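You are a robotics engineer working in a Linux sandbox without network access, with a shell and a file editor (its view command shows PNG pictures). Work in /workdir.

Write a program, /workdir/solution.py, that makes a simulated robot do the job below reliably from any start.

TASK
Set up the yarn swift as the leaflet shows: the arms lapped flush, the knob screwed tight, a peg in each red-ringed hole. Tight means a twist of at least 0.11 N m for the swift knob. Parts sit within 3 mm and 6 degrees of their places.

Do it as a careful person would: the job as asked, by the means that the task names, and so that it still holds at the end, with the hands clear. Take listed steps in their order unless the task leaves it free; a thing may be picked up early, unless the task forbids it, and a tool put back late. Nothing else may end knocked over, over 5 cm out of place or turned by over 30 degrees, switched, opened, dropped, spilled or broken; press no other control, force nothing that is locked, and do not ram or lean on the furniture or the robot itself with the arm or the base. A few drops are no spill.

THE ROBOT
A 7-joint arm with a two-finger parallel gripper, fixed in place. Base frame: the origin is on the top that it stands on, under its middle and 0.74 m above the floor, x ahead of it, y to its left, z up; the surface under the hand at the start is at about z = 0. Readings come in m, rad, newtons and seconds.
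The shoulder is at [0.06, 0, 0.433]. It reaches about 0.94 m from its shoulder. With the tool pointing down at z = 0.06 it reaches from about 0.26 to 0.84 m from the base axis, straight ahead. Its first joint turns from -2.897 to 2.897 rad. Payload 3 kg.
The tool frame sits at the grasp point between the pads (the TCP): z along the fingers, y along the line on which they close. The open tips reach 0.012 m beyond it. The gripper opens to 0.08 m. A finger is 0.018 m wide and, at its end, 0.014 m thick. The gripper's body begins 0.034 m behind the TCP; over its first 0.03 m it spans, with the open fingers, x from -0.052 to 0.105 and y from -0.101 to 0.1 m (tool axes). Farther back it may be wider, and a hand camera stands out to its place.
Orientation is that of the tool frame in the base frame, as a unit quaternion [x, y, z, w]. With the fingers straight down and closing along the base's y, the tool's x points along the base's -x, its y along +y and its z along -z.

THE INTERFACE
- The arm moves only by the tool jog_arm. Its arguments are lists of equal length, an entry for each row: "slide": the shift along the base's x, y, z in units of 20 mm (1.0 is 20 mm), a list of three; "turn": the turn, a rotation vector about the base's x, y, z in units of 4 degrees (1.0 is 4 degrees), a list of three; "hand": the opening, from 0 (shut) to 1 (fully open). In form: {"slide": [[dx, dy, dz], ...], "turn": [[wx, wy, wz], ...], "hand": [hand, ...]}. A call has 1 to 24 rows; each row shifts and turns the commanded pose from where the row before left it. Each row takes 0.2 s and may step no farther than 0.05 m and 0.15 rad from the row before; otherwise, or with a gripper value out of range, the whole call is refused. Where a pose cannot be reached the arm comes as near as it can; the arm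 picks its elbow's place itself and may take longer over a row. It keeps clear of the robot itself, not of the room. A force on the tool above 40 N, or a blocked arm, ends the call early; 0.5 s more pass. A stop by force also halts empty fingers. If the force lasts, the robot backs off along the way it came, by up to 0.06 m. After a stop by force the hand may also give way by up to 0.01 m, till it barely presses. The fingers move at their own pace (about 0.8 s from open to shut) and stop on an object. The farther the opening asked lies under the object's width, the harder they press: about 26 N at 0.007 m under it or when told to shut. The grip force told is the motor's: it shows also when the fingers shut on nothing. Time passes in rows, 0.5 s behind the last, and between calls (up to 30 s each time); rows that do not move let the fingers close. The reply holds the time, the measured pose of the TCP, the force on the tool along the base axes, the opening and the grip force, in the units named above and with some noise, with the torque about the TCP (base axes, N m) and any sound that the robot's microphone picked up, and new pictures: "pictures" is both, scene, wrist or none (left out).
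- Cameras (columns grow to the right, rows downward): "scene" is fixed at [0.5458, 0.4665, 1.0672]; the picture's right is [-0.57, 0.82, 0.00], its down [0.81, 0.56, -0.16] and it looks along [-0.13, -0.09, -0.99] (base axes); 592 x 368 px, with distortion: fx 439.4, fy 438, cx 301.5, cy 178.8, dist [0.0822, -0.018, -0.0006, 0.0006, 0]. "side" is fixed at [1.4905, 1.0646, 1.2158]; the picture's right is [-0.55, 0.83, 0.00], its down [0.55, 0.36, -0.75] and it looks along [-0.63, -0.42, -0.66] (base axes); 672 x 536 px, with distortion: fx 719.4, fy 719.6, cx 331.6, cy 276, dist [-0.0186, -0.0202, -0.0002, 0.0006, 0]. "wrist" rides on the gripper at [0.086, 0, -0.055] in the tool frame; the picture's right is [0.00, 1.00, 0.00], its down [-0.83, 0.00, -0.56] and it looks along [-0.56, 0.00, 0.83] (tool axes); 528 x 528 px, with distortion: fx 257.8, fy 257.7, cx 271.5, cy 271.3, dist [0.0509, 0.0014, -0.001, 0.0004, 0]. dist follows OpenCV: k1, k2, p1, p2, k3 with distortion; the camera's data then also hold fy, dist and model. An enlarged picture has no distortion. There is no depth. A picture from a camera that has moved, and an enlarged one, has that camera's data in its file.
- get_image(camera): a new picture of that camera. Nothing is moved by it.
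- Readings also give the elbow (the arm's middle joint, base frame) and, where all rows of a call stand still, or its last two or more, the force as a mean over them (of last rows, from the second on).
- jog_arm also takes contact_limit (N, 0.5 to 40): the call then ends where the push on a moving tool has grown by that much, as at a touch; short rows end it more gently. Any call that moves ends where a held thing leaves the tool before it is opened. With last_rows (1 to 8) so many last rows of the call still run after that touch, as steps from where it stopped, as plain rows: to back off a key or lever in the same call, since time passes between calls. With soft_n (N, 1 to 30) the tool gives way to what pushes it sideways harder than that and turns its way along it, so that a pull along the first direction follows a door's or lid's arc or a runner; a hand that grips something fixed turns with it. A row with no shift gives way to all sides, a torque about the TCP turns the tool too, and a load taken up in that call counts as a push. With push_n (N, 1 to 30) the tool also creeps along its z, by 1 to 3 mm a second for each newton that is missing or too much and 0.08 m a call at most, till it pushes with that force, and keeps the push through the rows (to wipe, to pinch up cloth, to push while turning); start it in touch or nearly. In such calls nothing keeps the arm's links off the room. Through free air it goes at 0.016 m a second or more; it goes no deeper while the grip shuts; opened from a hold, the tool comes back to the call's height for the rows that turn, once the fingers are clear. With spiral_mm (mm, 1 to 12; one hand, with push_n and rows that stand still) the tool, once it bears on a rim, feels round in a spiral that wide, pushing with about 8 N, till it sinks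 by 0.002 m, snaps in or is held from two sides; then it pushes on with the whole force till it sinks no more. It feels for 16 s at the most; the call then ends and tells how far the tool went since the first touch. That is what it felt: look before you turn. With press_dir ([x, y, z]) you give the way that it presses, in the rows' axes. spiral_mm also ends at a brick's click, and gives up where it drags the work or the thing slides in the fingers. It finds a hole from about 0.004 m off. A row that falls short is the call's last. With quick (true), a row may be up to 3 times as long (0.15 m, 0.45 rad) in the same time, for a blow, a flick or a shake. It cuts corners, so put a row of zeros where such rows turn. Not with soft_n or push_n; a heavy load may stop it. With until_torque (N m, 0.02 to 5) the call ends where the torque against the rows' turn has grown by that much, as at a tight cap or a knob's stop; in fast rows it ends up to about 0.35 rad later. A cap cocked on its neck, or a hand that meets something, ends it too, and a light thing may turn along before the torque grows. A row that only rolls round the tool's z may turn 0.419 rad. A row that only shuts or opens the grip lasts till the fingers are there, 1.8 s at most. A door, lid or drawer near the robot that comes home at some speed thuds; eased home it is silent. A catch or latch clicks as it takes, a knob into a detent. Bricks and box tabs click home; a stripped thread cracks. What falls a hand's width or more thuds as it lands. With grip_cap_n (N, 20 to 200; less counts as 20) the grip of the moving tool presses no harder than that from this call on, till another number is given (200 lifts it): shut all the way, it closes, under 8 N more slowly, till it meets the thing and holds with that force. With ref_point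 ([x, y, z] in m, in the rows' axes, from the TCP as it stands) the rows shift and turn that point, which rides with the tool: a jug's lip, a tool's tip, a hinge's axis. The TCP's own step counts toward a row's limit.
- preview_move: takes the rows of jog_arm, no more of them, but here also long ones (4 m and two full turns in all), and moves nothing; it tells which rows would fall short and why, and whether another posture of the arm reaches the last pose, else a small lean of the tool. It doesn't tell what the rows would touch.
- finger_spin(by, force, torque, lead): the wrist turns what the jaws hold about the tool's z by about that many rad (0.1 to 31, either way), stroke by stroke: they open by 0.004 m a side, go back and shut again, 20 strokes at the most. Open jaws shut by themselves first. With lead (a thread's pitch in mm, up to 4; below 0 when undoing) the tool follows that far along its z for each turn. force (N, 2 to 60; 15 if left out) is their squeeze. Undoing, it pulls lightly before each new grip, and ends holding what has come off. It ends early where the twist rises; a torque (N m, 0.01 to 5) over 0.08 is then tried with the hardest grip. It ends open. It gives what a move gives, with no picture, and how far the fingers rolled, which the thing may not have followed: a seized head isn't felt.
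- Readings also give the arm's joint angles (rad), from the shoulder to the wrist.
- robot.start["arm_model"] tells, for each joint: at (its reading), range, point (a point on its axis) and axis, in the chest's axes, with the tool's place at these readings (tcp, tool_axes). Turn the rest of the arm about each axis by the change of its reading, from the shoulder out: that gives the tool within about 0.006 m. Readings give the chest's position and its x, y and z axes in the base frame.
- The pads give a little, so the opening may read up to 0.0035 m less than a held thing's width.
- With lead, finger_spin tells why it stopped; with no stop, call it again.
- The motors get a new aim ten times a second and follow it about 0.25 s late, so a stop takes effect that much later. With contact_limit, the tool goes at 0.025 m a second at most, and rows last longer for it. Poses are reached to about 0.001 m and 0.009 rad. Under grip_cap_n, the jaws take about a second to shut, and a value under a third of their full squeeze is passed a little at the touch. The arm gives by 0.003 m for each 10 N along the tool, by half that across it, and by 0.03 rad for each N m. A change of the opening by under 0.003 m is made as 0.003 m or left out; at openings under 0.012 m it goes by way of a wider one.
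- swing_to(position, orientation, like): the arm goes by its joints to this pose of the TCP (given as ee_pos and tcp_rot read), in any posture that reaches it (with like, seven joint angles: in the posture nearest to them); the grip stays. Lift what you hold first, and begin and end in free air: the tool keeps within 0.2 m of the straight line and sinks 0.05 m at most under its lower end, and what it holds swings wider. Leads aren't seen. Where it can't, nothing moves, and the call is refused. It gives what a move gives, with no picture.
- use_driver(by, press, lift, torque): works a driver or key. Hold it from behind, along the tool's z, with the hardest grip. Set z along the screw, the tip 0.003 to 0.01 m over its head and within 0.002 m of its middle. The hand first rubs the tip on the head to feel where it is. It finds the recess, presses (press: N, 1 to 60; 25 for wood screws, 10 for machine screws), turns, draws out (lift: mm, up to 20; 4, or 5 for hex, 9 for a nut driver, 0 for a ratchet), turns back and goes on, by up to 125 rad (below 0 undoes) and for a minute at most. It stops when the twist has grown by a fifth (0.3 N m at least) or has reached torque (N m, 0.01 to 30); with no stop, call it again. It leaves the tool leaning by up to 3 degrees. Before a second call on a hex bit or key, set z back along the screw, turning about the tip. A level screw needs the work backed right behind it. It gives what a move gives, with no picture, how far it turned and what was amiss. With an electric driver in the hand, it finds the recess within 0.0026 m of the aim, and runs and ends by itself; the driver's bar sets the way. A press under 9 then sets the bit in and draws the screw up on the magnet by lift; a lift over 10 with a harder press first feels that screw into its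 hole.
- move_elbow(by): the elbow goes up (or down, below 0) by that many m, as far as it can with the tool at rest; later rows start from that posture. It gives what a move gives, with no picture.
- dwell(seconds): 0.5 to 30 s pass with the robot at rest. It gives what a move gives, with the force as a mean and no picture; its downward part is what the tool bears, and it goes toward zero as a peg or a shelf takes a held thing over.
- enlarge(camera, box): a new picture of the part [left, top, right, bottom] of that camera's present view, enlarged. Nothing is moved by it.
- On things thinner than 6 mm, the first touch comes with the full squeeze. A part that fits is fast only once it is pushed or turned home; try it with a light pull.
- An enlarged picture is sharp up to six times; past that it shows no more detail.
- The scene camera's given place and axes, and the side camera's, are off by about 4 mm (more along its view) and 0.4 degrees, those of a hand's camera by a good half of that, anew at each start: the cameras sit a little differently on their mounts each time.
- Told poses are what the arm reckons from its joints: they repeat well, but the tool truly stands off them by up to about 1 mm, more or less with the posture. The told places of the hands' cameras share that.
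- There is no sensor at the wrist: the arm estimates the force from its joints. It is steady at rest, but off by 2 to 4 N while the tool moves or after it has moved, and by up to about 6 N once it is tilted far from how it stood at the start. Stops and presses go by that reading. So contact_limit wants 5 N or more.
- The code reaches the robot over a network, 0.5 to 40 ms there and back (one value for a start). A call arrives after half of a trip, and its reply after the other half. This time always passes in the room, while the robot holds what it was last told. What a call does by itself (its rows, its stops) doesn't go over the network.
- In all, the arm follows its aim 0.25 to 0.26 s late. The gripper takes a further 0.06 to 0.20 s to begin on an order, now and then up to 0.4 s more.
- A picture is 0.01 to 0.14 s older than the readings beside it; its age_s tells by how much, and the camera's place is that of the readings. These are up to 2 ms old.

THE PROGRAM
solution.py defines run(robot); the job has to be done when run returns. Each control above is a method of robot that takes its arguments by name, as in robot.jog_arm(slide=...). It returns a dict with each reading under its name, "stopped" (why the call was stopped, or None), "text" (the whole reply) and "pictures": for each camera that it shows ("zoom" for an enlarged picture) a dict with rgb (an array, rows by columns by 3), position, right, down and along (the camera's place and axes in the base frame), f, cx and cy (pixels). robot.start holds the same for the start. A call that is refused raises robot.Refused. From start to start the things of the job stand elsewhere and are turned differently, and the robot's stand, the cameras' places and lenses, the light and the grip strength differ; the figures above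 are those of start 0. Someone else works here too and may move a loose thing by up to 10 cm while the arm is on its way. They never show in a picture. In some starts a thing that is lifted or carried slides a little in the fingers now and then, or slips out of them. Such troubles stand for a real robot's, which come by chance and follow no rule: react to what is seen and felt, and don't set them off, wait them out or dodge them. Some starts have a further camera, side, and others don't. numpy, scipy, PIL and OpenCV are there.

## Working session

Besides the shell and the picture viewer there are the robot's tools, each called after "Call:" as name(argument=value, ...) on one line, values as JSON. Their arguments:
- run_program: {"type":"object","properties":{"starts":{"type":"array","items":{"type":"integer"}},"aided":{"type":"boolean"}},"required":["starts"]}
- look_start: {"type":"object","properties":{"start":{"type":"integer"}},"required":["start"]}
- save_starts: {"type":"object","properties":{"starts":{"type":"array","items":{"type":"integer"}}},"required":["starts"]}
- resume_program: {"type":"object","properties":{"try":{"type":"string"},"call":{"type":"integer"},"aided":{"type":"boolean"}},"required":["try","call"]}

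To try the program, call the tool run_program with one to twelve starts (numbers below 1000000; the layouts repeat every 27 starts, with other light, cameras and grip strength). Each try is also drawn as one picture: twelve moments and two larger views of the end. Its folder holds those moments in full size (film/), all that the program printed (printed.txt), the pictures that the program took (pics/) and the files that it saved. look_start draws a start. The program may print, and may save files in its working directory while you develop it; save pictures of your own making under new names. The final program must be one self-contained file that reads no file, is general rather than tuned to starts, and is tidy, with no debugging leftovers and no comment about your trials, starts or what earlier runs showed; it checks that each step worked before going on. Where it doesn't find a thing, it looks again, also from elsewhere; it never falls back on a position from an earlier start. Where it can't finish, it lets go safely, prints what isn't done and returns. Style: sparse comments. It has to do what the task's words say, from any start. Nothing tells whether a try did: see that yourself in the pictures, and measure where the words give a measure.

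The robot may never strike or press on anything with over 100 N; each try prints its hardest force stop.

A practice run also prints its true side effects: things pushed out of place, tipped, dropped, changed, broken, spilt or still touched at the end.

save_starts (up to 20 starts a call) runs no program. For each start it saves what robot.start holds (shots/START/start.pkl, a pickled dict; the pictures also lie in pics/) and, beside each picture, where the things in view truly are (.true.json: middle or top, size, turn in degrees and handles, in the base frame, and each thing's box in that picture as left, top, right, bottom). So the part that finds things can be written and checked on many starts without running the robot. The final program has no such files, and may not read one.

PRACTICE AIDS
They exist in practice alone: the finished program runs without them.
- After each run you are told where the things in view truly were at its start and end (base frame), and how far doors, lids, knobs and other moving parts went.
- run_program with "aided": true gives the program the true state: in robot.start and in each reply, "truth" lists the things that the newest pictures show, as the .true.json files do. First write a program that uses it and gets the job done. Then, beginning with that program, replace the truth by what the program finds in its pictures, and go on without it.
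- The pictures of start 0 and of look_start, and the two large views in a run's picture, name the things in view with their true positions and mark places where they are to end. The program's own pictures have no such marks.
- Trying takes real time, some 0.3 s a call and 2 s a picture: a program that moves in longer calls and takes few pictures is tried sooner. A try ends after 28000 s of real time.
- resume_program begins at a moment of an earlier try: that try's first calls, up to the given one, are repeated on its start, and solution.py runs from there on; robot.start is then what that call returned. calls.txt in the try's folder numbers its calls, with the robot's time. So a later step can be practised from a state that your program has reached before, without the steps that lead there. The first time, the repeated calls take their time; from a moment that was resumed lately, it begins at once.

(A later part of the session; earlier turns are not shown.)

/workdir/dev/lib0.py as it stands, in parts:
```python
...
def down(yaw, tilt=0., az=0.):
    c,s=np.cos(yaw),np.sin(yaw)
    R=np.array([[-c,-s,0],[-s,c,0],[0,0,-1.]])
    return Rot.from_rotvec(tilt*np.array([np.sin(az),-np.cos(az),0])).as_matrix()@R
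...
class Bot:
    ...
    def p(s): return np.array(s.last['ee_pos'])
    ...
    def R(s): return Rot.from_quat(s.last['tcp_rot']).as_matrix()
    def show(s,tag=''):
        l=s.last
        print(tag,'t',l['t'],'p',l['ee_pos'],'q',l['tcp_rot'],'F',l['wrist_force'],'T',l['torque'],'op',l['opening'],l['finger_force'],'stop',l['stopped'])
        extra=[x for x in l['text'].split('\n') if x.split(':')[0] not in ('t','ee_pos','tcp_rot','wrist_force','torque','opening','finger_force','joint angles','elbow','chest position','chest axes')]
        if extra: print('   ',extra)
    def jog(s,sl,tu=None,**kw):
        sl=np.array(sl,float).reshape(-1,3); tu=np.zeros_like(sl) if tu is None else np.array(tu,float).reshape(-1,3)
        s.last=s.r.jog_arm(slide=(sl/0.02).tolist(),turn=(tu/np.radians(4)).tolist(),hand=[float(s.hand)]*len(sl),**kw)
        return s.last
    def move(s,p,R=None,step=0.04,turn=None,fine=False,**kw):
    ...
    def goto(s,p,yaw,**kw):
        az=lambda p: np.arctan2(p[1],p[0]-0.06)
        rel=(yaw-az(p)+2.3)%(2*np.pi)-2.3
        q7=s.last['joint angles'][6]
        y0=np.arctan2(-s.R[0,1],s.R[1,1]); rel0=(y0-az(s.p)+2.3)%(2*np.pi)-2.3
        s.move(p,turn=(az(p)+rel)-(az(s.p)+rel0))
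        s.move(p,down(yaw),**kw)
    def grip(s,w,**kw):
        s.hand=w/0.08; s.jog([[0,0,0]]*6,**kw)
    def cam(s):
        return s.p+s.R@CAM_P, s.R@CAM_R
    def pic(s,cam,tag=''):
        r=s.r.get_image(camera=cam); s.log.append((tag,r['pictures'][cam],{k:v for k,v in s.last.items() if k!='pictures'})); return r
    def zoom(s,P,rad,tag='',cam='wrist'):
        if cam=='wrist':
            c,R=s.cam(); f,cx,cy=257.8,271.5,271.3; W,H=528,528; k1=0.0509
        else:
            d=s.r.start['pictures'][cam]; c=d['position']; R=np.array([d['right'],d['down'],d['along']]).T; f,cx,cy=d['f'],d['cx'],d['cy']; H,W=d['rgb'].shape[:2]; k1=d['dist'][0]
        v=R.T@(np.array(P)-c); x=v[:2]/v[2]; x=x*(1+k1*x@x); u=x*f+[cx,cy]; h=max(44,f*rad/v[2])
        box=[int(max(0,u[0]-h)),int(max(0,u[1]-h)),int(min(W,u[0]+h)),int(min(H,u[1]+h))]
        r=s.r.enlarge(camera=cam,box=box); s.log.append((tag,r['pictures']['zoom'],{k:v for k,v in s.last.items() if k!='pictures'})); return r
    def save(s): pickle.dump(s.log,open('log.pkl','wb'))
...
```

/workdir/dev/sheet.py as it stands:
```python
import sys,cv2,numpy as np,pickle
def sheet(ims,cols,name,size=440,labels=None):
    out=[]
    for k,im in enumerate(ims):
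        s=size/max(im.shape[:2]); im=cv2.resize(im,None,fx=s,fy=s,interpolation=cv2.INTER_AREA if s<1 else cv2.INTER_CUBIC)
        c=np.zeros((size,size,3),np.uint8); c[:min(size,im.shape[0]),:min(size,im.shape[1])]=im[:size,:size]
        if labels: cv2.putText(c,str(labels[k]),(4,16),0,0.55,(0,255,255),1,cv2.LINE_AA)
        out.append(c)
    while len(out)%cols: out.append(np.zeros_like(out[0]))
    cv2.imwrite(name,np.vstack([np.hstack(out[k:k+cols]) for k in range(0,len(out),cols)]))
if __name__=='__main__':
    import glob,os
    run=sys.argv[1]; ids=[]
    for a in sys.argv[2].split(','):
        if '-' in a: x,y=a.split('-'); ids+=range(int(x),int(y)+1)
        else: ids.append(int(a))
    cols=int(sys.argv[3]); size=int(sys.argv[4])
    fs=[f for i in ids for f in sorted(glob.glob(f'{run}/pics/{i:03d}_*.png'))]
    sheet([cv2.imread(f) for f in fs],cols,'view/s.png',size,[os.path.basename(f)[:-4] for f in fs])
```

View /workdir/view/s.png

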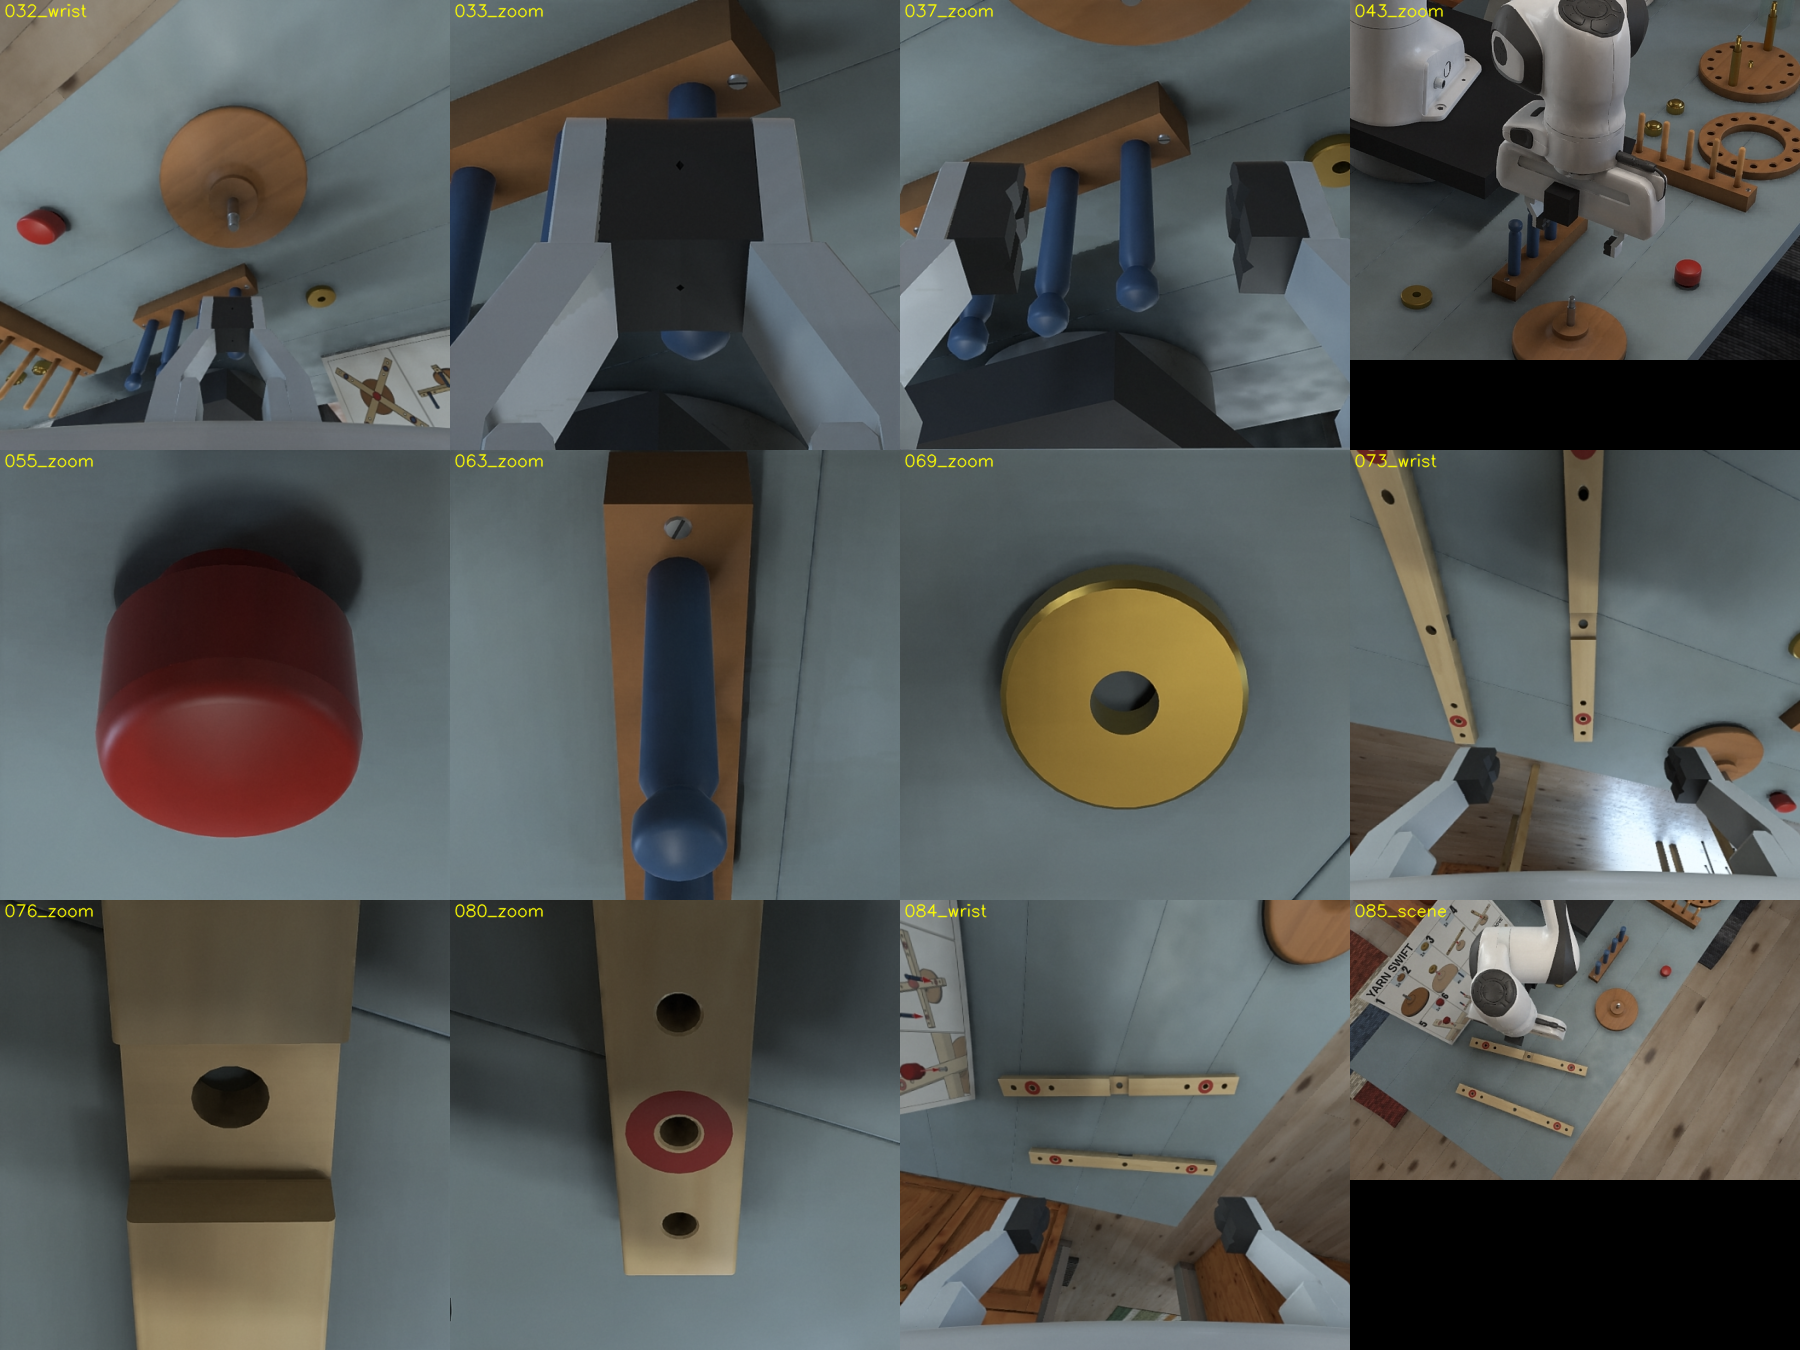

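```bash
cd /workdir; cat > dev/vis0.py <<'E'
import numpy as np, cv2, pickle
from scipy.spatial.transform import Rotation as Rot
from scipy.optimize import least_squares
np.set_printoptions(precision=4, suppress=True, linewidth=160)
class View:
    def __init__(s,d,fix=np.zeros(6)):
        s.rgb=d['rgb']; s.p0=np.array(d['position']); R=np.array([d['right'],d['down'],d['along']]).T
        s.R0=Rot.from_matrix(R).as_matrix(); s.f=np.array([d['f'],d.get('fy',d['f'])]); s.c=np.array([d['cx'],d['cy']]); s.dist=d.get('dist'); s.set(fix)
    def set(s,fix):
        s.p=s.p0+s.R0@fix[:3]; s.R=s.R0@Rot.from_rotvec(fix[3:]).as_matrix()
    def px(s,P):
        v=(np.asarray(P)-s.p)@s.R; x=v[...,:2]/v[...,2:]
        if s.dist is not None:
            k1,k2,p1,p2,_=s.dist; r=(x*x).sum(-1,keepdims=True); a,b=x[...,:1],x[...,1:]
            x=x*(1+k1*r+k2*r*r)+np.concatenate([2*p1*a*b+p2*(r+2*a*a),p1*(r+2*b*b)+2*p2*a*b],-1)
        return x*s.f+s.c
    def ray(s,u):
        u=np.asarray(u,float); x=(u-s.c)/s.f
        if s.dist is not None: x=cv2.undistortPoints(x.reshape(-1,1,2),np.eye(3),np.array(s.dist)).reshape(x.shape)
        return np.concatenate([x,np.ones(x.shape[:-1]+(1,))],-1)@s.R.T
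    def on(s,u,z):
        d=s.ray(u); return s.p+d*((z-s.p[2])/d[...,2:])
N=72; TH=np.arange(N)*2*np.pi/N
def circ(c,r,z): return np.c_[c[0]+r*np.cos(TH),c[1]+r*np.sin(TH),np.full(N,z)]
def search(v,q,n,reach):
    t=np.arange(-reach-2,reach+2.01,0.5); tg=n[:,::-1]*[1,-1]
    im=v.rgb.astype(np.float32); pr=0
    for k in (-1.5,0,1.5):
        g=(q[:,None]+k*tg[:,None]+t[None,:,None]*n[:,None]).astype(np.float32)
        pr=pr+cv2.remap(im,g[...,0],g[...,1],cv2.INTER_LINEAR,borderMode=cv2.BORDER_REPLICATE)/3
    g=np.linalg.norm(pr[:,4:]-pr[:,:-4],axis=2); t=t[2:-2]
    k=np.argmax(g[:,1:-1]*np.exp(-0.5*(t[1:-1]/reach)**2),1)+1; i=np.arange(len(k))
    a,b,c=g[i,k-1],g[i,k],g[i,k+1]
    off=t[k]+0.25*np.clip((a-c)/np.minimum(a-2*b+c,-1e-6),-2,2)
    H,W=im.shape[:2]
    ok=(b>6)&(q>3).all(1)&(q<[W-4,H-4]).all(1)
    return q+off[:,None]*n,ok
def segs(v,P,groups):
    A,B,T=[],[],[]
    u=v.px(P)
    for kind,idx in groups:
        idx=np.asarray(idx)
        if kind=='hull': idx=idx[cv2.convexHull(u[idx].astype(np.float32),returnPoints=False)[:,0]]
        pairs=zip(idx,np.roll(idx,-1)) if kind!='line' else zip(idx[:-1],idx[1:])
        for a,b in pairs:
            m=int(min(60,max(1,np.linalg.norm(u[a]-u[b])/8)))
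            for k in range(m): A.append(a);B.append(b);T.append((k+.5)/m)
    A,B,T=np.array(A),np.array(B),np.array(T)[:,None]
    d=u[B]-u[A]; n=d[:,::-1]*[1,-1]/np.linalg.norm(d,axis=1,keepdims=True)
    return A,B,T,n
def fit(views,model,groups,x0,reaches=(20,10,5,3,2),cam=None,prior=None):
    x=np.array(x0,float)
    for reach in reaches:
        obs=[]
        for k,v in enumerate(views):
            if cam: v.set(cam(x))
            P=model(x,k); A,B,T,n=segs(v,P,groups(k) if callable(groups) else groups)
            q,ok=search(v,v.px(P[A]*(1-T)+P[B]*T),n,reach); obs.append((A[ok],B[ok],T[ok],n[ok],q[ok]))
        def res(x,split=False):
            out=[]
            for k,(v,(A,B,T,n,q)) in enumerate(zip(views,obs)):
                if cam: v.set(cam(x))
                P=model(x,k); out.append(((v.px(P[A]*(1-T)+P[B]*T)-q)*n).sum(1))
            if split: return out
            if prior: out.append(prior(x))
            return np.concatenate(out)
        r=least_squares(res,x,loss='cauchy',f_scale=max(0.5,reach/5),x_scale=1e-3); x=r.x
    rr=res(x,True)
    print('res',[f'{np.median(abs(e)):.2f}/{(abs(e)<1).mean():.2f}' for e in rr])
    return x
def draw(v,P,groups,scale=2):
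    im=cv2.resize(v.rgb[:,:,::-1],None,fx=scale,fy=scale,interpolation=cv2.INTER_CUBIC)
    A,B,T,n=segs(v,P,groups)
    for q in v.px(P[A]*(1-T)+P[B]*T): cv2.circle(im,tuple(((q+.5)*scale*16-8).astype(int)),14,(0,255,0),-1,cv2.LINE_AA,4)
    return im
E
cat > dev/m1.py <<'E'
from vis0 import *
from sheet import sheet
log=pickle.load(open('../runs/004_start0/log.pkl','rb'))
for t,d,l in log:
    if t in('foot','footw'):
        v=View(d); R=Rot.from_quat(l['tcp_rot']).as_matrix(); print(t,R.T@(v.p-l['ee_pos']),(R.T@v.R)[:,2],d['f'],d['cx'],d['cy'])
V=[View(d) for t,d,l in log if t=='foot']; S=[View(d) for t,d,l in log if t.startswith('spindle')]
# triangulate spindle top
pts=[(0,None)]
def tri(vs,us):
    A=np.zeros((3,3));b=np.zeros(3)
    for v,u in zip(vs,us):
        d=v.ray(u);d/=np.linalg.norm(d);M=np.eye(3)-np.outer(d,d);A+=M;b+=M@v.p
    return np.linalg.solve(A,b)
def model(x,k):
    c=x[:2]
    return np.vstack([circ(c,x[8],x[9]),circ(c,x[10],x[11]),circ(c,x[12],0.082)])
g=lambda k:[('loop',range(N)),('loop',range(N,2*N))] if k<5 else [('loop',range(N,2*N)),('loop',range(2*N,3*N))]
x0=[0.271,0.42,0,0,0,0,0,0,0.07,0.022,0.022,0.04,0.0028]
ims=[draw(v,model(np.array(x0),k),g(k),1) for k,v in enumerate(V+S)]
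sheet([ims[0],ims[2],ims[5],ims[7],ims[10]],5,'../view/s.png',380)
E
cd dev; mkdir -p view; python3 m1.py
```

```text
footw [ 0.0865  0.0001 -0.0554] [-0.5622 -0.0004  0.827 ] 257.8 271.5 271.3
foot [ 0.0865  0.0001 -0.0554] [-0.5622 -0.0005  0.827 ] 670.5 264.0 373.4
footw [ 0.0858  0.0008 -0.0557] [-0.5617 -0.0005  0.8274] 257.8 271.5 271.3
foot [ 0.0858  0.0008 -0.0557] [-0.5617 -0.0005  0.8274] 669.2 261.6 373.2
footw [ 0.0853  0.0009 -0.0554] [-0.5614 -0.0008  0.8275] 257.8 271.5 271.3
foot [ 0.0853  0.0009 -0.0554] [-0.5614 -0.0008  0.8275] 673.7 265.3 371.5
footw [ 0.0847 -0.     -0.0553] [-0.5621  0.0015  0.8271] 257.8 271.5 271.3
foot [ 0.0847 -0.     -0.0553] [-0.5621  0.0015  0.8271] 670.5 264.0 372.2
footw [ 0.0851 -0.0005 -0.0556] [-0.5634  0.0003  0.8262] 257.8 271.5 271.3
foot [ 0.0851 -0.0005 -0.0556] [-0.5634  0.0003  0.8262] 670.5 264.0 371.0
```

View /workdir/view/s.png

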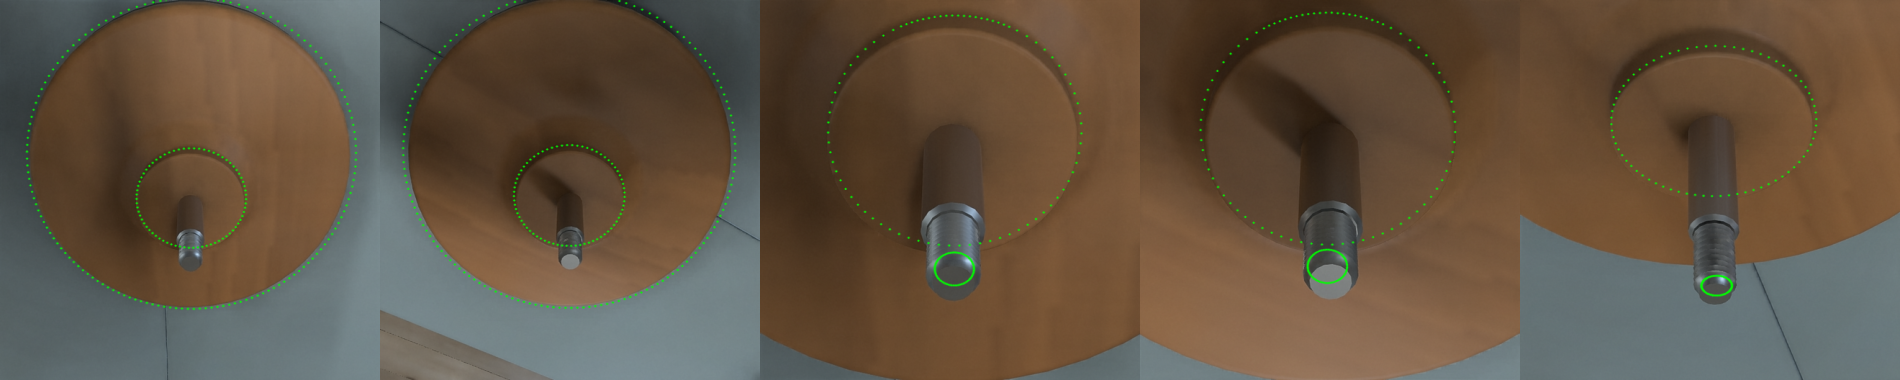

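```bash
cd /workdir/dev; cat > m1.py <<'E'
from vis0 import *
from sheet import sheet
log=pickle.load(open('../runs/004_start0/log.pkl','rb'))
for t,d,l in log:
    if d['position'][2]<0.9 and t not in('footw','spindle'):
        v=View(d); R=Rot.from_quat(l['tcp_rot']).as_matrix(); print(t,l['ee_pos'],v.p-l['ee_pos']-R@[0.0856,0.0002,-0.0554])
V=[View(d) for t,d,l in log if t=='foot']; S=[View(d) for t,d,l in log if t.startswith('spindle')]
def model(x,k):
    c=x[:2]
    return np.vstack([circ(c,0.07,x[9]),circ(c,x[10],x[11]),circ(c,x[12],x[13]),circ(c,x[8],x[9]+0.002)])
g=lambda k:[('loop',range(N)),('loop',range(N,2*N))] if k<5 else [('loop',range(N,2*N)),('loop',range(2*N,3*N))]
x0=np.array([0.271,0.42,0,0,0,0,0,0,0.068,0.02,0.021,0.04,0.0028,0.082])
x=fit(V,model,[('loop',range(N))],x0,cam=lambda x:x[2:8],prior=lambda y:(y-x0)*np.r_[0,0,[300]*3,[200]*3,1,1000,1,1,1,1]); print(x)
x1=x.copy()
x=fit(V+S,model,g,x,cam=lambda x:x[2:8],reaches=(16,10,8,5,3,2,2),prior=lambda y:(y-x0)*np.r_[0,0,[30]*3,[20]*3,1,1,1,1,1,1e5]); print(x)
ims=[draw(v,model(x,k),g(k),1) for k,v in enumerate(V+S)]
sheet([ims[0],ims[2],ims[5],ims[7],ims[10]],5,'../view/s.png',380)
E
python3 m1.py
```

```text
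foot [0.271, 0.4199, 0.1604] [-0.0009 -0.0001  0.    ]
foot [0.2716, 0.4202, 0.1596] [-0.0007  0.0001  0.0003]
foot [0.2711, 0.4202, 0.1598] [-0.0007 -0.0001 -0.    ]
foot [0.271, 0.4198, 0.1599] [-0.0009  0.0003 -0.0001]
foot [0.2708, 0.4201, 0.1599] [-0.0008 -0.0001  0.0002]
shut [0.2708, 0.4203, 0.16] [-0.0009 -0.      0.0001]
shut [0.2708, 0.4203, 0.16] [-0.0009 -0.      0.0001]
half [0.2708, 0.4203, 0.16] [-0.0009 -0.      0.0001]
half [0.2708, 0.4203, 0.16] [-0.0009 -0.      0.0001]
spindle2 [0.1914, 0.4398, 0.1598] [-0.0009 -0.0002 -0.0001]
knob [0.1301, 0.4811, 0.0601] [-0.0006  0.0005  0.0001]
peg [0.2707, 0.2999, 0.1506] [-0.0007  0.0003 -0.0002]
ring [0.298, 0.2101, 0.1498] [-0.0008  0.0003  0.0003]
armw [0.5586, 0.2771, 0.1995] [-0.0007  0.0005 -0.0001]
armc [0.5584, 0.2771, 0.0699] [-0.0003  0.0003  0.0004]
arme [0.5101, 0.4086, 0.0685] [-0.0007  0.0001 -0.0001]
armw2 [0.5007, 0.2767, 0.2998] [-0.0009 -0.0002  0.0002]
res ['0.33/0.83', '0.44/0.91', '0.41/0.90', '0.27/0.87', '0.69/0.66']
[ 0.2708  0.4196 -0.0011  0.0039 -0.0032  0.0196  0.0057  0.0001  0.068   0.02    0.021   0.04    0.0028  0.082 ]
res ['0.37/0.86', '0.45/0.86', '0.45/0.86', '0.36/0.90', '0.71/0.72', '0.81/0.59', '1.25/0.42', '0.62/0.64', '1.28/0.41', '0.45/0.72', '0.29/0.92']
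[ 0.2707  0.4196 -0.0009 -0.0018 -0.0038 -0.0027  0.0043  0.0033  0.068   0.0196  0.022   0.041   0.004   0.082 ]
```

View /workdir/view/s.png

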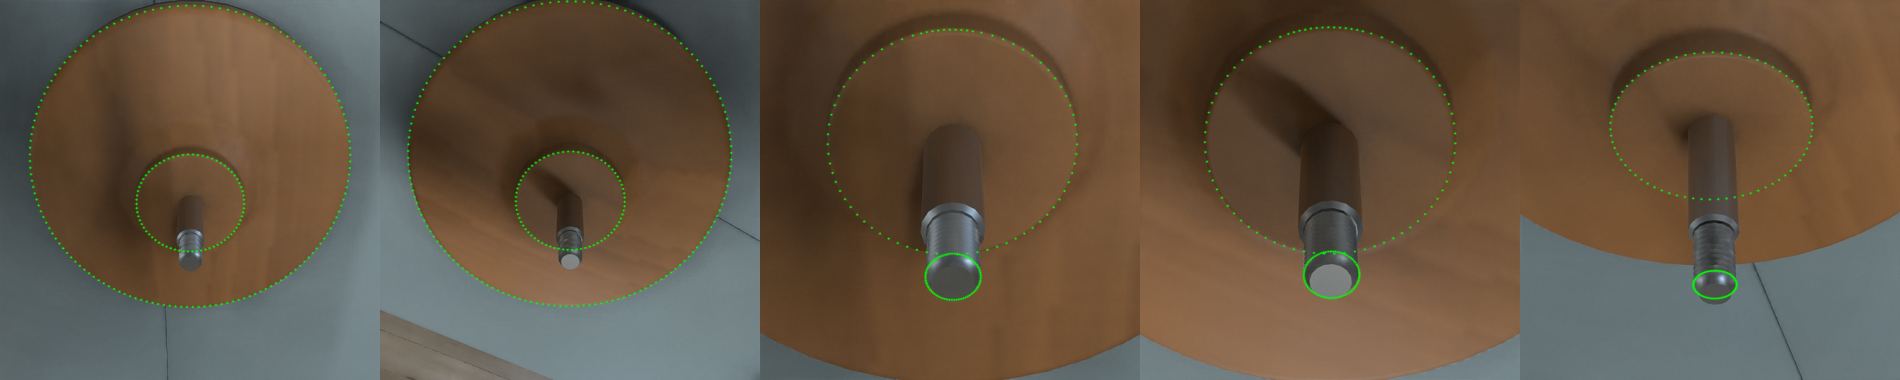

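```bash
cd /workdir; cat > dev/e2.py <<'E'
def lower(b,z,limit=6):
    d=z-b.p[2]; n=int(np.ceil(abs(d)/0.004))
    b.jog([[0,0,d/n]]*n,contact_limit=limit); b.show('lower')
    if b.last['stopped']:
        b.jog([[0,0,0]]*3,push_n=8,spiral_mm=4); b.show('spiral')
def run(robot):
    b=Bot(robot)
    F=np.array([0.2715,0.4195,0]); Z=np.array([0,0,1.])
    b.goto([0.27,0.42,0.2],0.3)
    b.move([0.21,0.42,0.15],down(0.0,0.5,0.)); b.zoom(F+Z*0.04,0.08,'foot'); b.zoom(F+Z*0.06,0.03,'spindle')
    b.goto([0.27,0.42,0.2],0.3); b.goto([0.36,0.42,0.2],np.pi)
    b.move([0.40,0.42,0.10],down(np.pi,0.35,np.pi)); b.zoom(F+Z*0.04,0.08,'foot'); b.zoom(F+Z*0.06,0.03,'spindle')
    b.goto([0.36,0.42,0.2],np.pi)
    G=np.array([0.298,0.211,0]); y=np.radians(100)
    b.goto(G+Z*0.18,y); b.goto(G+Z*0.06,y); b.zoom(G,0.03,'ring'); b.grip(0.056)
    b.move(G+Z*0.0135,step=0.02); b.grip(0.0); b.show('ring grip'); b.zoom(G,0.03,'ringheld')
    b.move(G+Z*0.16,step=0.03); b.zoom(b.p-Z*0.008,0.03,'ringheld'); b.show('ring up')
    b.goto(F+Z*0.16,y); b.goto(F+Z*0.102,y,fine=True); b.zoom(b.p-Z*0.015,0.035,'ringover')
    lower(b,0.05); b.zoom(b.p,0.035,'ringon'); b.grip(0.056); b.move(F+Z*0.16); b.zoom(F+Z*0.05,0.04,'ringdone')
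    A=np.array([0.558,0.277,0]); y=np.radians(110); u=np.array([np.cos(y),np.sin(y),0])
    b.goto(A+u*0.03+Z*0.16,y); b.move(A+u*0.03+Z*0.0145,step=0.02,fine=True); b.zoom(A+Z*0.01,0.03,'arm'); b.grip(0); b.show('arm grip'); b.zoom(A+Z*0.01,0.03,'armheld')
    b.move(A+u*0.03+Z*0.16,step=0.03); b.pic('wrist','armheldw'); b.zoom(b.p-u*0.03,0.03,'armheld'); b.show('arm up')
    y=np.radians(45); u=np.array([np.cos(y),np.sin(y),0])
    b.goto(F+u*0.03+Z*0.16,y); b.goto(F+u*0.03+Z*0.103,y,fine=True); b.pic('wrist','armoverw'); b.zoom(b.p-u*0.03,0.03,'armover')
    lower(b,0.06); b.zoom(b.p-u*0.03,0.03,'armon'); b.grip(0.05); b.move(F+u*0.03+Z*0.16); b.pic('wrist','armdone'); b.zoom(F+Z*0.05,0.2,'armdone','side')
    b.save()
E
cat dev/lib0.py dev/e2.py > solution.py
```

```text
(no output)
```

Call:
run_program(starts=[0])

```text
start 0: the program ran to its end; ended at 92 s after 61 calls; force stops 0; side effects: none; picture: runs/005_start0/film.png
truly, at the start (base frame, m): swift foot middle [0.271, 0.42, 0.041], turned -177.0 degrees; thrust ring middle [0.298, 0.211, 0.005], turned 130.0 degrees; swift arm middle [0.558, 0.277, 0.009], turned 110.0 degrees; swift arm middle [0.714, 0.339, 0.009], turned -76.0 degrees; yarn peg middle [0.207, 0.3, 0.057], turned -180.0 degrees; yarn peg middle [0.162, 0.3, 0.057], turned -180.0 degrees; yarn peg middle [0.117, 0.3, 0.057], turned -180.0 degrees; yarn peg middle [0.072, 0.3, 0.057], turned -180.0 degrees; swift knob middle [0.075, 0.481, 0.014], turned 54.0 degrees; lantern cane middle [-0.12, 0.417, 0.047], turned -180.0 degrees; lantern cane middle [-0.12, 0.379, 0.047], turned -180.0 degrees; lantern cane middle [-0.12, 0.455, 0.047], turned -180.0 degrees; lantern cane middle [-0.12, 0.341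, 0.047], turned -180.0 degrees; lantern cane middle [-0.12, 0.303, 0.047], turned -180.0 degrees; lantern cane middle [-0.12, 0.265, 0.047], turned -180.0 degrees
truly, at the end (base frame, m): swift foot middle [0.27, 0.417, 0.041], turned -177.0 degrees; thrust ring middle [0.27, 0.416, 0.045], turned 129.0 degrees; swift arm middle [0.271, 0.418, 0.07], turned 48.0 degrees; swift arm middle [0.714, 0.339, 0.009], turned -76.0 degrees; yarn peg middle [0.207, 0.3, 0.057], turned -180.0 degrees; yarn peg middle [0.164, 0.298, 0.057], turned -180.0 degrees; yarn peg middle [0.117, 0.3, 0.057], turned -180.0 degrees; yarn peg middle [0.072, 0.3, 0.057], turned -180.0 degrees; swift knob middle [0.075, 0.481, 0.014], turned 54.0 degrees; lantern cane middle [-0.12, 0.455, 0.047], turned -180.0 degrees; lantern cane middle [-0.12, 0.417, 0.047], turned -180.0 degrees; lantern cane middle [-0.12, 0.379, 0.047], turned -180.0 degrees; lantern cane middle [-0.12, 0.341, 0.047], turned -180.0 degrees; lantern cane middle [-0.12, 0.303, 0.047], turned -180.0 degrees
 q [0.768, -0.641, 0.003, 0.001] F [-0.8, -0.6, -1.1] T [0.13, -0.03, 0.01] op 0.0395 25.6 stop stopped in row 14: the force on the tool changed by as much as was asked; the commanded pose now lies on the row's line, as far along as the tool got
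    ["joints allow a turn about the tool's z of: [3.491, -3.84]", "stopped in row 14: the force on the tool changed by as much as was asked; the commanded pose now lies on the row's line, as far along as the tool got"]
spiral t 52.7 p [0.2702, 0.4185, 0.0526] q [0.766, -0.643, 0.002, 0.0] F [-4.2, -0.9, 7.6] T [0.1, 0.17, 0.0] op 0.0395 26.2 stop stopped in row 3: it sank and bears again, or is held from two sides; the commanded pose is now the measured one
    ['mean force: [1.0, -0.76, 6.76]', "joints allow a turn about the tool's z of: [3.491, -3.84]", 'the tool went since the first touch: [-0.0008, -0.001, -0.0016]', 'stopped in row 3: it sank and bears again, or is held from two sides; the commanded pose is now the measured one']
arm grip t 65.8 p [0.5477, 0.3047, 0.0144] q [0.82, -0.573, 0.001, 0.0] F [0.8, -0.5, -0.2] T [-0.11, 0.13, 0.01] op 0.03 26.7 stop None
    ['mean force: [-0.09, -0.43, -0.35]', "joints allow a turn about the tool's z of: [4.189, -2.967]"]
arm up t 67.8 p [0.5477, 0.3054, 0.1602] q [0.82, -0.573, 0.001, 0.0] F [1.0, -1.1, -1.4] T [0.13, 0.22, -0.06] op 0.03 26.0 stop None
    ['mean force: [0.52, -0.61, -1.21]', "joints allow a turn about the tool's z of: [4.014, -2.967]"]
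lower t 78.2 p [0.2926, 0.4412, 0.074] q [-0.382, 0.924, -0.002, 0.003] F [1.1, 2.1, -2.9] T [-0.06, 0.09, -0.06] op 0.03 26.2 stop stopped in row 9: the force on the tool changed by as much as was asked; the commanded pose now lies on the row's line, as far along as the tool got
    ["joints allow a turn about the tool's z of: [2.618, -4.712]", "stopped in row 9: the force on the tool changed by as much as was asked; the commanded pose now lies on the row's line, as far along as the tool got"]
spiral t 88.0 p [0.2921, 0.4389, 0.0663] q [-0.392, 0.92, -0.003, 0.002] F [-0.8, -1.9, 0.1] T [0.12, 0.29, -0.07] op 0.03 26.3 stop stopped in row 3: it sank and bears again, or is held from two sides; the commanded pose is now the measured one
    ['mean force: [0.88, 0.52, 6.5]', "joints allow a turn about the tool's z of: [2.618, -4.712]", 'the tool went since the first touch: [-0.0004, -0.0025, -0.0035]', 'stopped in row 3: it sank and bears again, or is held from two sides; the commanded pose is now the measured one']
```

```bash
cd /workdir; head -8 runs/005_start0/printed.txt | cut -c1-250; cat > dev/logsheet.py <<'E'
import sys,pickle,cv2
from sheet import sheet
log=pickle.load(open(sys.argv[1]+'/log.pkl','rb'))
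sel=sys.argv[4].split(',') if len(sys.argv)>4 else None
it=[(f'{k} {t}',d['rgb'][:,:,::-1]) for k,(t,d,l) in enumerate(log) if sel is None or t in sel or str(k) in sel]
sheet([i for _,i in it],int(sys.argv[2]),'/workdir/view/s.png',int(sys.argv[3]),[t for t,_ in it])
E
python3 dev/logsheet.py runs/005_start0 5 360
```

```text
ring grip t 32.5 p [0.2976, 0.2113, 0.0141] q [0.768, -0.641, -0.002, -0.002] F [1.8, -0.6, 0.0] T [0.19, 0.24, 0.04] op 0.0395 25.7 stop None
    ['mean force: [1.73, -0.57, -0.01]', "joints allow a turn about the tool's z of: [4.189, -3.84]"]
ring up t 34.5 p [0.2983, 0.2112, 0.1603] q [0.768, -0.641, -0.002, -0.002] F [1.3, 1.1, -2.2] T [-0.09, 0.04, -0.01] op 0.0395 25.2 stop None
    ['mean force: [1.03, 0.61, -1.96]', "joints allow a turn about the tool's z of: [4.014, -3.491]"]
lower t 45.0 p [0.2708, 0.4194, 0.0539] q [0.768, -0.641, 0.003, 0.001] F [-0.8, -0.6, -1.1] T [0.13, -0.03, 0.01] op 0.0395 25.6 stop stopped in row 14: the force on the tool changed by as much as was asked; the commanded pose now lies on the row's 
    ["joints allow a turn about the tool's z of: [3.491, -3.84]", "stopped in row 14: the force on the tool changed by as much as was asked; the commanded pose now lies on the row's line, as far along as the tool got"]
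spiral t 52.7 p [0.2702, 0.4185, 0.0526] q [0.766, -0.643, 0.002, 0.0] F [-4.2, -0.9, 7.6] T [0.1, 0.17, 0.0] op 0.0395 26.2 stop stopped in row 3: it sank and bears again, or is held from two sides; the commanded pose is now the measured one
    ['mean force: [1.0, -0.76, 6.76]', "joints allow a turn about the tool's z of: [3.491, -3.84]", 'the tool went since the first touch: [-0.0008, -0.001, -0.0016]', 'stopped in row 3: it sank and bears again, or is held from two sides; the commande
```

View /workdir/view/s.png

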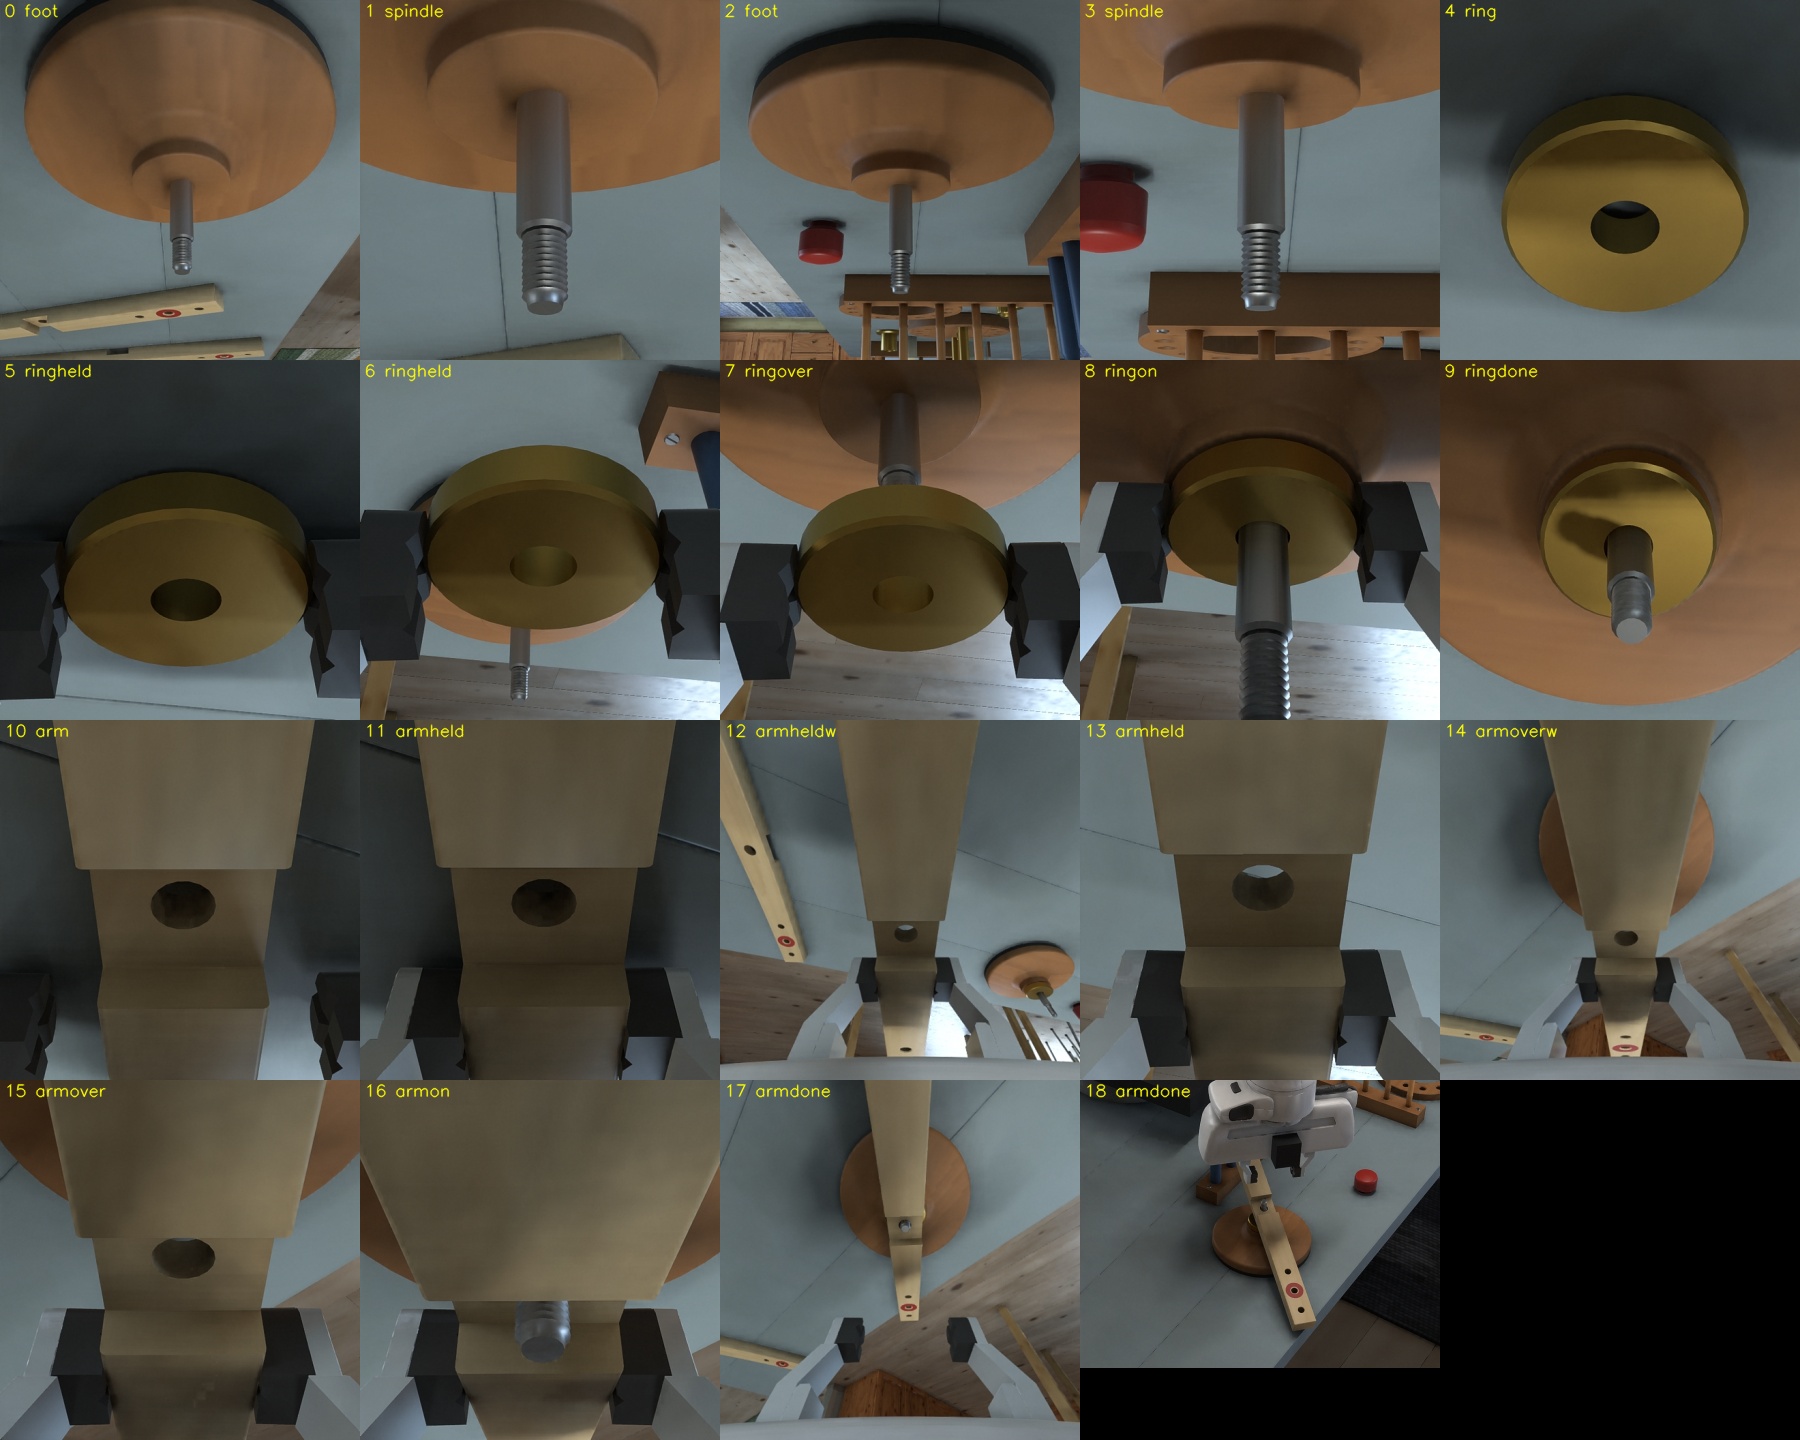

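```bash
cd /workdir; cat > dev/e3.py <<'E'
def lower(b,z,limit=6):
    d=z-b.p[2]; n=int(np.ceil(abs(d)/0.004))
    b.jog([[0,0,d/n]]*n,contact_limit=limit); b.show('lower')
def run(robot):
    b=Bot(robot)
    F=np.array([0.2712,0.4196,0]); Z=np.array([0,0,1.]); U=lambda y:np.array([np.cos(y),np.sin(y),0])
    G=np.array([0.298,0.211,0]); y=np.radians(100)
    b.goto(G+Z*0.18,y); b.goto(G+Z*0.06,y); b.grip(0.056)
    b.move(G+Z*0.0135,step=0.02); b.grip(0.0)
    b.move(G+Z*0.16,step=0.03)
    b.goto(F+Z*0.16,y); b.goto(F+Z*0.102,y,fine=True)
    lower(b,0.05); b.grip(0.056); b.move(F+Z*0.16); b.zoom(F+Z*0.03,0.08,'ringdone')
    for A,y,y2 in (([0.558,0.277,0],110,10),([0.714,0.339,0],104,100)):
        A=np.array(A); y=np.radians(y); u=U(y)
        b.goto(A+u*0.03+Z*0.16,y); b.move(A+u*0.03+Z*0.0145,step=0.02,fine=True); b.grip(0); b.show('arm grip'); b.zoom(A+Z*0.01,0.03,'armheld'); b.pic('wrist','armheldw')
        b.move(A+u*0.03+Z*0.16,step=0.03); b.pic('wrist','armheldw'); b.zoom(b.p-u*0.03,0.03,'armheld'); b.show('arm up')
        y=np.radians(y2); u=U(y)
        b.goto(F+u*0.03+Z*0.16,y); b.goto(F+u*0.03+Z*0.103,y,fine=True); b.pic('wrist','armoverw')
        lower(b,0.055,8); b.zoom(b.p-u*0.03,0.03,'armon'); b.grip(0.05); b.move(F+u*0.03+Z*0.16); b.pic('wrist','armdone'); b.zoom(F+Z*0.05,0.08,'armdone','side')
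        print([ (t['name'],t['centre'],t['yaw'],t['tilt']) for t in b.last['truth'] if 'swift' in t['name']])
    K=np.array([0.075,0.481,0]); y=np.radians(10)
    b.goto(K+Z*0.16,np.radians(100)); b.pic('wrist','knobw'); b.pic('scene','sc')
    b.save()
E
cat dev/lib0.py dev/e3.py > solution.py
```

```text
(no output)
```

Call:
run_program(starts=[0], aided=true)

```text
start 0: the program ran to its end; ended at 86 s after 65 calls; force stops 0; side effects: none; picture: runs/006_start0/film.png
truly, at the start (base frame, m): swift foot middle [0.271, 0.42, 0.041], turned -177.0 degrees; thrust ring middle [0.298, 0.211, 0.005], turned 130.0 degrees; swift arm middle [0.558, 0.277, 0.009], turned 110.0 degrees; swift arm middle [0.714, 0.339, 0.009], turned -76.0 degrees; yarn peg middle [0.207, 0.3, 0.057], turned -180.0 degrees; yarn peg middle [0.162, 0.3, 0.057], turned -180.0 degrees; yarn peg middle [0.117, 0.3, 0.057], turned -180.0 degrees; yarn peg middle [0.072, 0.3, 0.057], turned -180.0 degrees; swift knob middle [0.075, 0.481, 0.014], turned 54.0 degrees; lantern cane middle [-0.12, 0.417, 0.047], turned -180.0 degrees; lantern cane middle [-0.12, 0.379, 0.047], turned -180.0 degrees; lantern cane middle [-0.12, 0.455, 0.047], turned -180.0 degrees; lantern cane middle [-0.12, 0.341, 0.047], turned -180.0 degrees; lantern cane middle [-0.12, 0.303, 0.047], turned -180.0 degrees; lantern cane middle [-0.12, 0.265, 0.047], turned -180.0 degrees
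truly, at the end (base frame, m): swift foot middle [0.271, 0.42, 0.041], turned -177.0 degrees; thrust ring middle [0.271, 0.42, 0.045], turned 124.0 degrees; swift arm middle [0.271, 0.42, 0.058], turned 10.0 degrees; swift arm middle [0.271, 0.419, 0.058], turned -80.0 degrees; yarn peg middle [0.207, 0.3, 0.057], turned -180.0 degrees; yarn peg middle [0.162, 0.3, 0.057], turned -180.0 degrees; yarn peg middle [0.117, 0.3, 0.057], turned -180.0 degrees; yarn peg middle [0.072, 0.3, 0.057], turned -180.0 degrees; swift knob middle [0.075, 0.481, 0.014], turned 54.0 degrees; lantern cane middle [-0.12, 0.455, 0.047], turned -180.0 degrees; lantern cane middle [-0.12, 0.417, 0.047], turned -180.0 degrees; lantern cane middle [-0.12, 0.379, 0.047], turned -180.0 degrees; lantern cane middle [-0.12, 0.341, 0.047], turned -180.0 degrees; lantern cane middle [-0.12, 0.303, 0.047], turned -180.0 degrees; lantern cane middle [-0.12, 0.265, 0.047], turned -180.0 degrees; lantern ring middle [-0.25, 0.42, 0.007], turned -180.0 degrees
84]", "stopped in row 7: the force on the tool changed by as much as was asked; the commanded pose now lies on the row's line, as far along as the tool got"]
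arm grip t 37.3 p [0.548, 0.3053, 0.0144] q [0.82, -0.573, -0.001, 0.001] F [1.2, -0.7, 0.6] T [0.16, 0.29, -0.11] op 0.03 25.8 stop None
    ['mean force: [0.92, -0.77, 0.83]', "joints allow a turn about the tool's z of: [4.189, -2.967]"]
arm up t 39.4 p [0.5475, 0.3053, 0.1597] q [0.819, -0.574, -0.001, 0.001] F [0.8, 0.5, -0.9] T [-0.05, 0.14, 0.14] op 0.03 25.8 stop None
    ['mean force: [0.78, 0.19, -0.85]', "joints allow a turn about the tool's z of: [4.189, -2.967]"]
lower t 50.9 p [0.3004, 0.4254, 0.0635] q [-0.089, 0.996, 0.001, 0.002] F [1.6, -0.2, -0.1] T [0.13, 0.17, 0.0] op 0.03 25.8 stop stopped in row 12: the force on the tool changed by as much as was asked; the commanded pose now lies on the row's line, as far along as the tool got
    ["joints allow a turn about the tool's z of: [2.094, -5.411]", "stopped in row 12: the force on the tool changed by as much as was asked; the commanded pose now lies on the row's line, as far along as the tool got"]
[('swift foot', [0.271, 0.42, 0.041], -177.0, 0), ('swift arm', [0.271, 0.42, 0.058], 10.0, 0), ('swift arm', [0.714, 0.339, 0.009], -76.0, 180), ('swift knob', [0.075, 0.481, 0.014], 54.0, 0)]
arm grip t 65.1 p [0.7069, 0.3685, 0.0148] q [0.787, -0.616, 0.003, 0.003] F [0.6, -0.5, 0.1] T [0.04, 0.18, -0.03] op 0.03 25.8 stop None
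    ['mean force: [0.6, -0.49, 0.09]', "joints allow a turn about the tool's z of: [3.665, -2.443]"]
arm up t 67.1 p [0.7065, 0.3676, 0.1596] q [0.787, -0.616, 0.002, 0.0] F [1.5, 0.0, -0.7] T [0.02, 0.25, -0.07] op 0.03 26.4 stop None
    ['mean force: [1.14, -0.11, -0.5]', "joints allow a turn about the tool's z of: [3.665, -2.618]"]
lower t 78.5 p [0.2658, 0.4495, 0.0636] q [0.764, -0.645, 0.001, 0.0] F [0.5, -0.2, 1.3] T [0.0, 0.09, -0.01] op 0.03 25.8 stop stopped in row 13: the force on the tool changed by as much as was asked; the commanded pose now lies on the row's line, as far along as the tool got
    ["joints allow a turn about the tool's z of: [3.491, -3.84]", "stopped in row 13: the force on the tool changed by as much as was asked; the commanded pose now lies on the row's line, as far along as the tool got"]
[('swift foot', [0.271, 0.42, 0.041], -177.0, 0), ('swift arm', [0.271, 0.42, 0.058], 10.0, 0), ('swift arm', [0.271, 0.419, 0.058], -80.0, 180), ('swift knob', [0.075, 0.481, 0.014], 54.0, 0)]
```

```bash
cd /workdir; python3 dev/logsheet.py runs/006_start0 4 400 2,3,9,10,11,12,14,15,16,17,18,7; tail -3 runs/006_start0/calls.txt
```

```text
63 85.4 s jog_arm
64 85.4 s get_image
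65 85.5 s get_image
```

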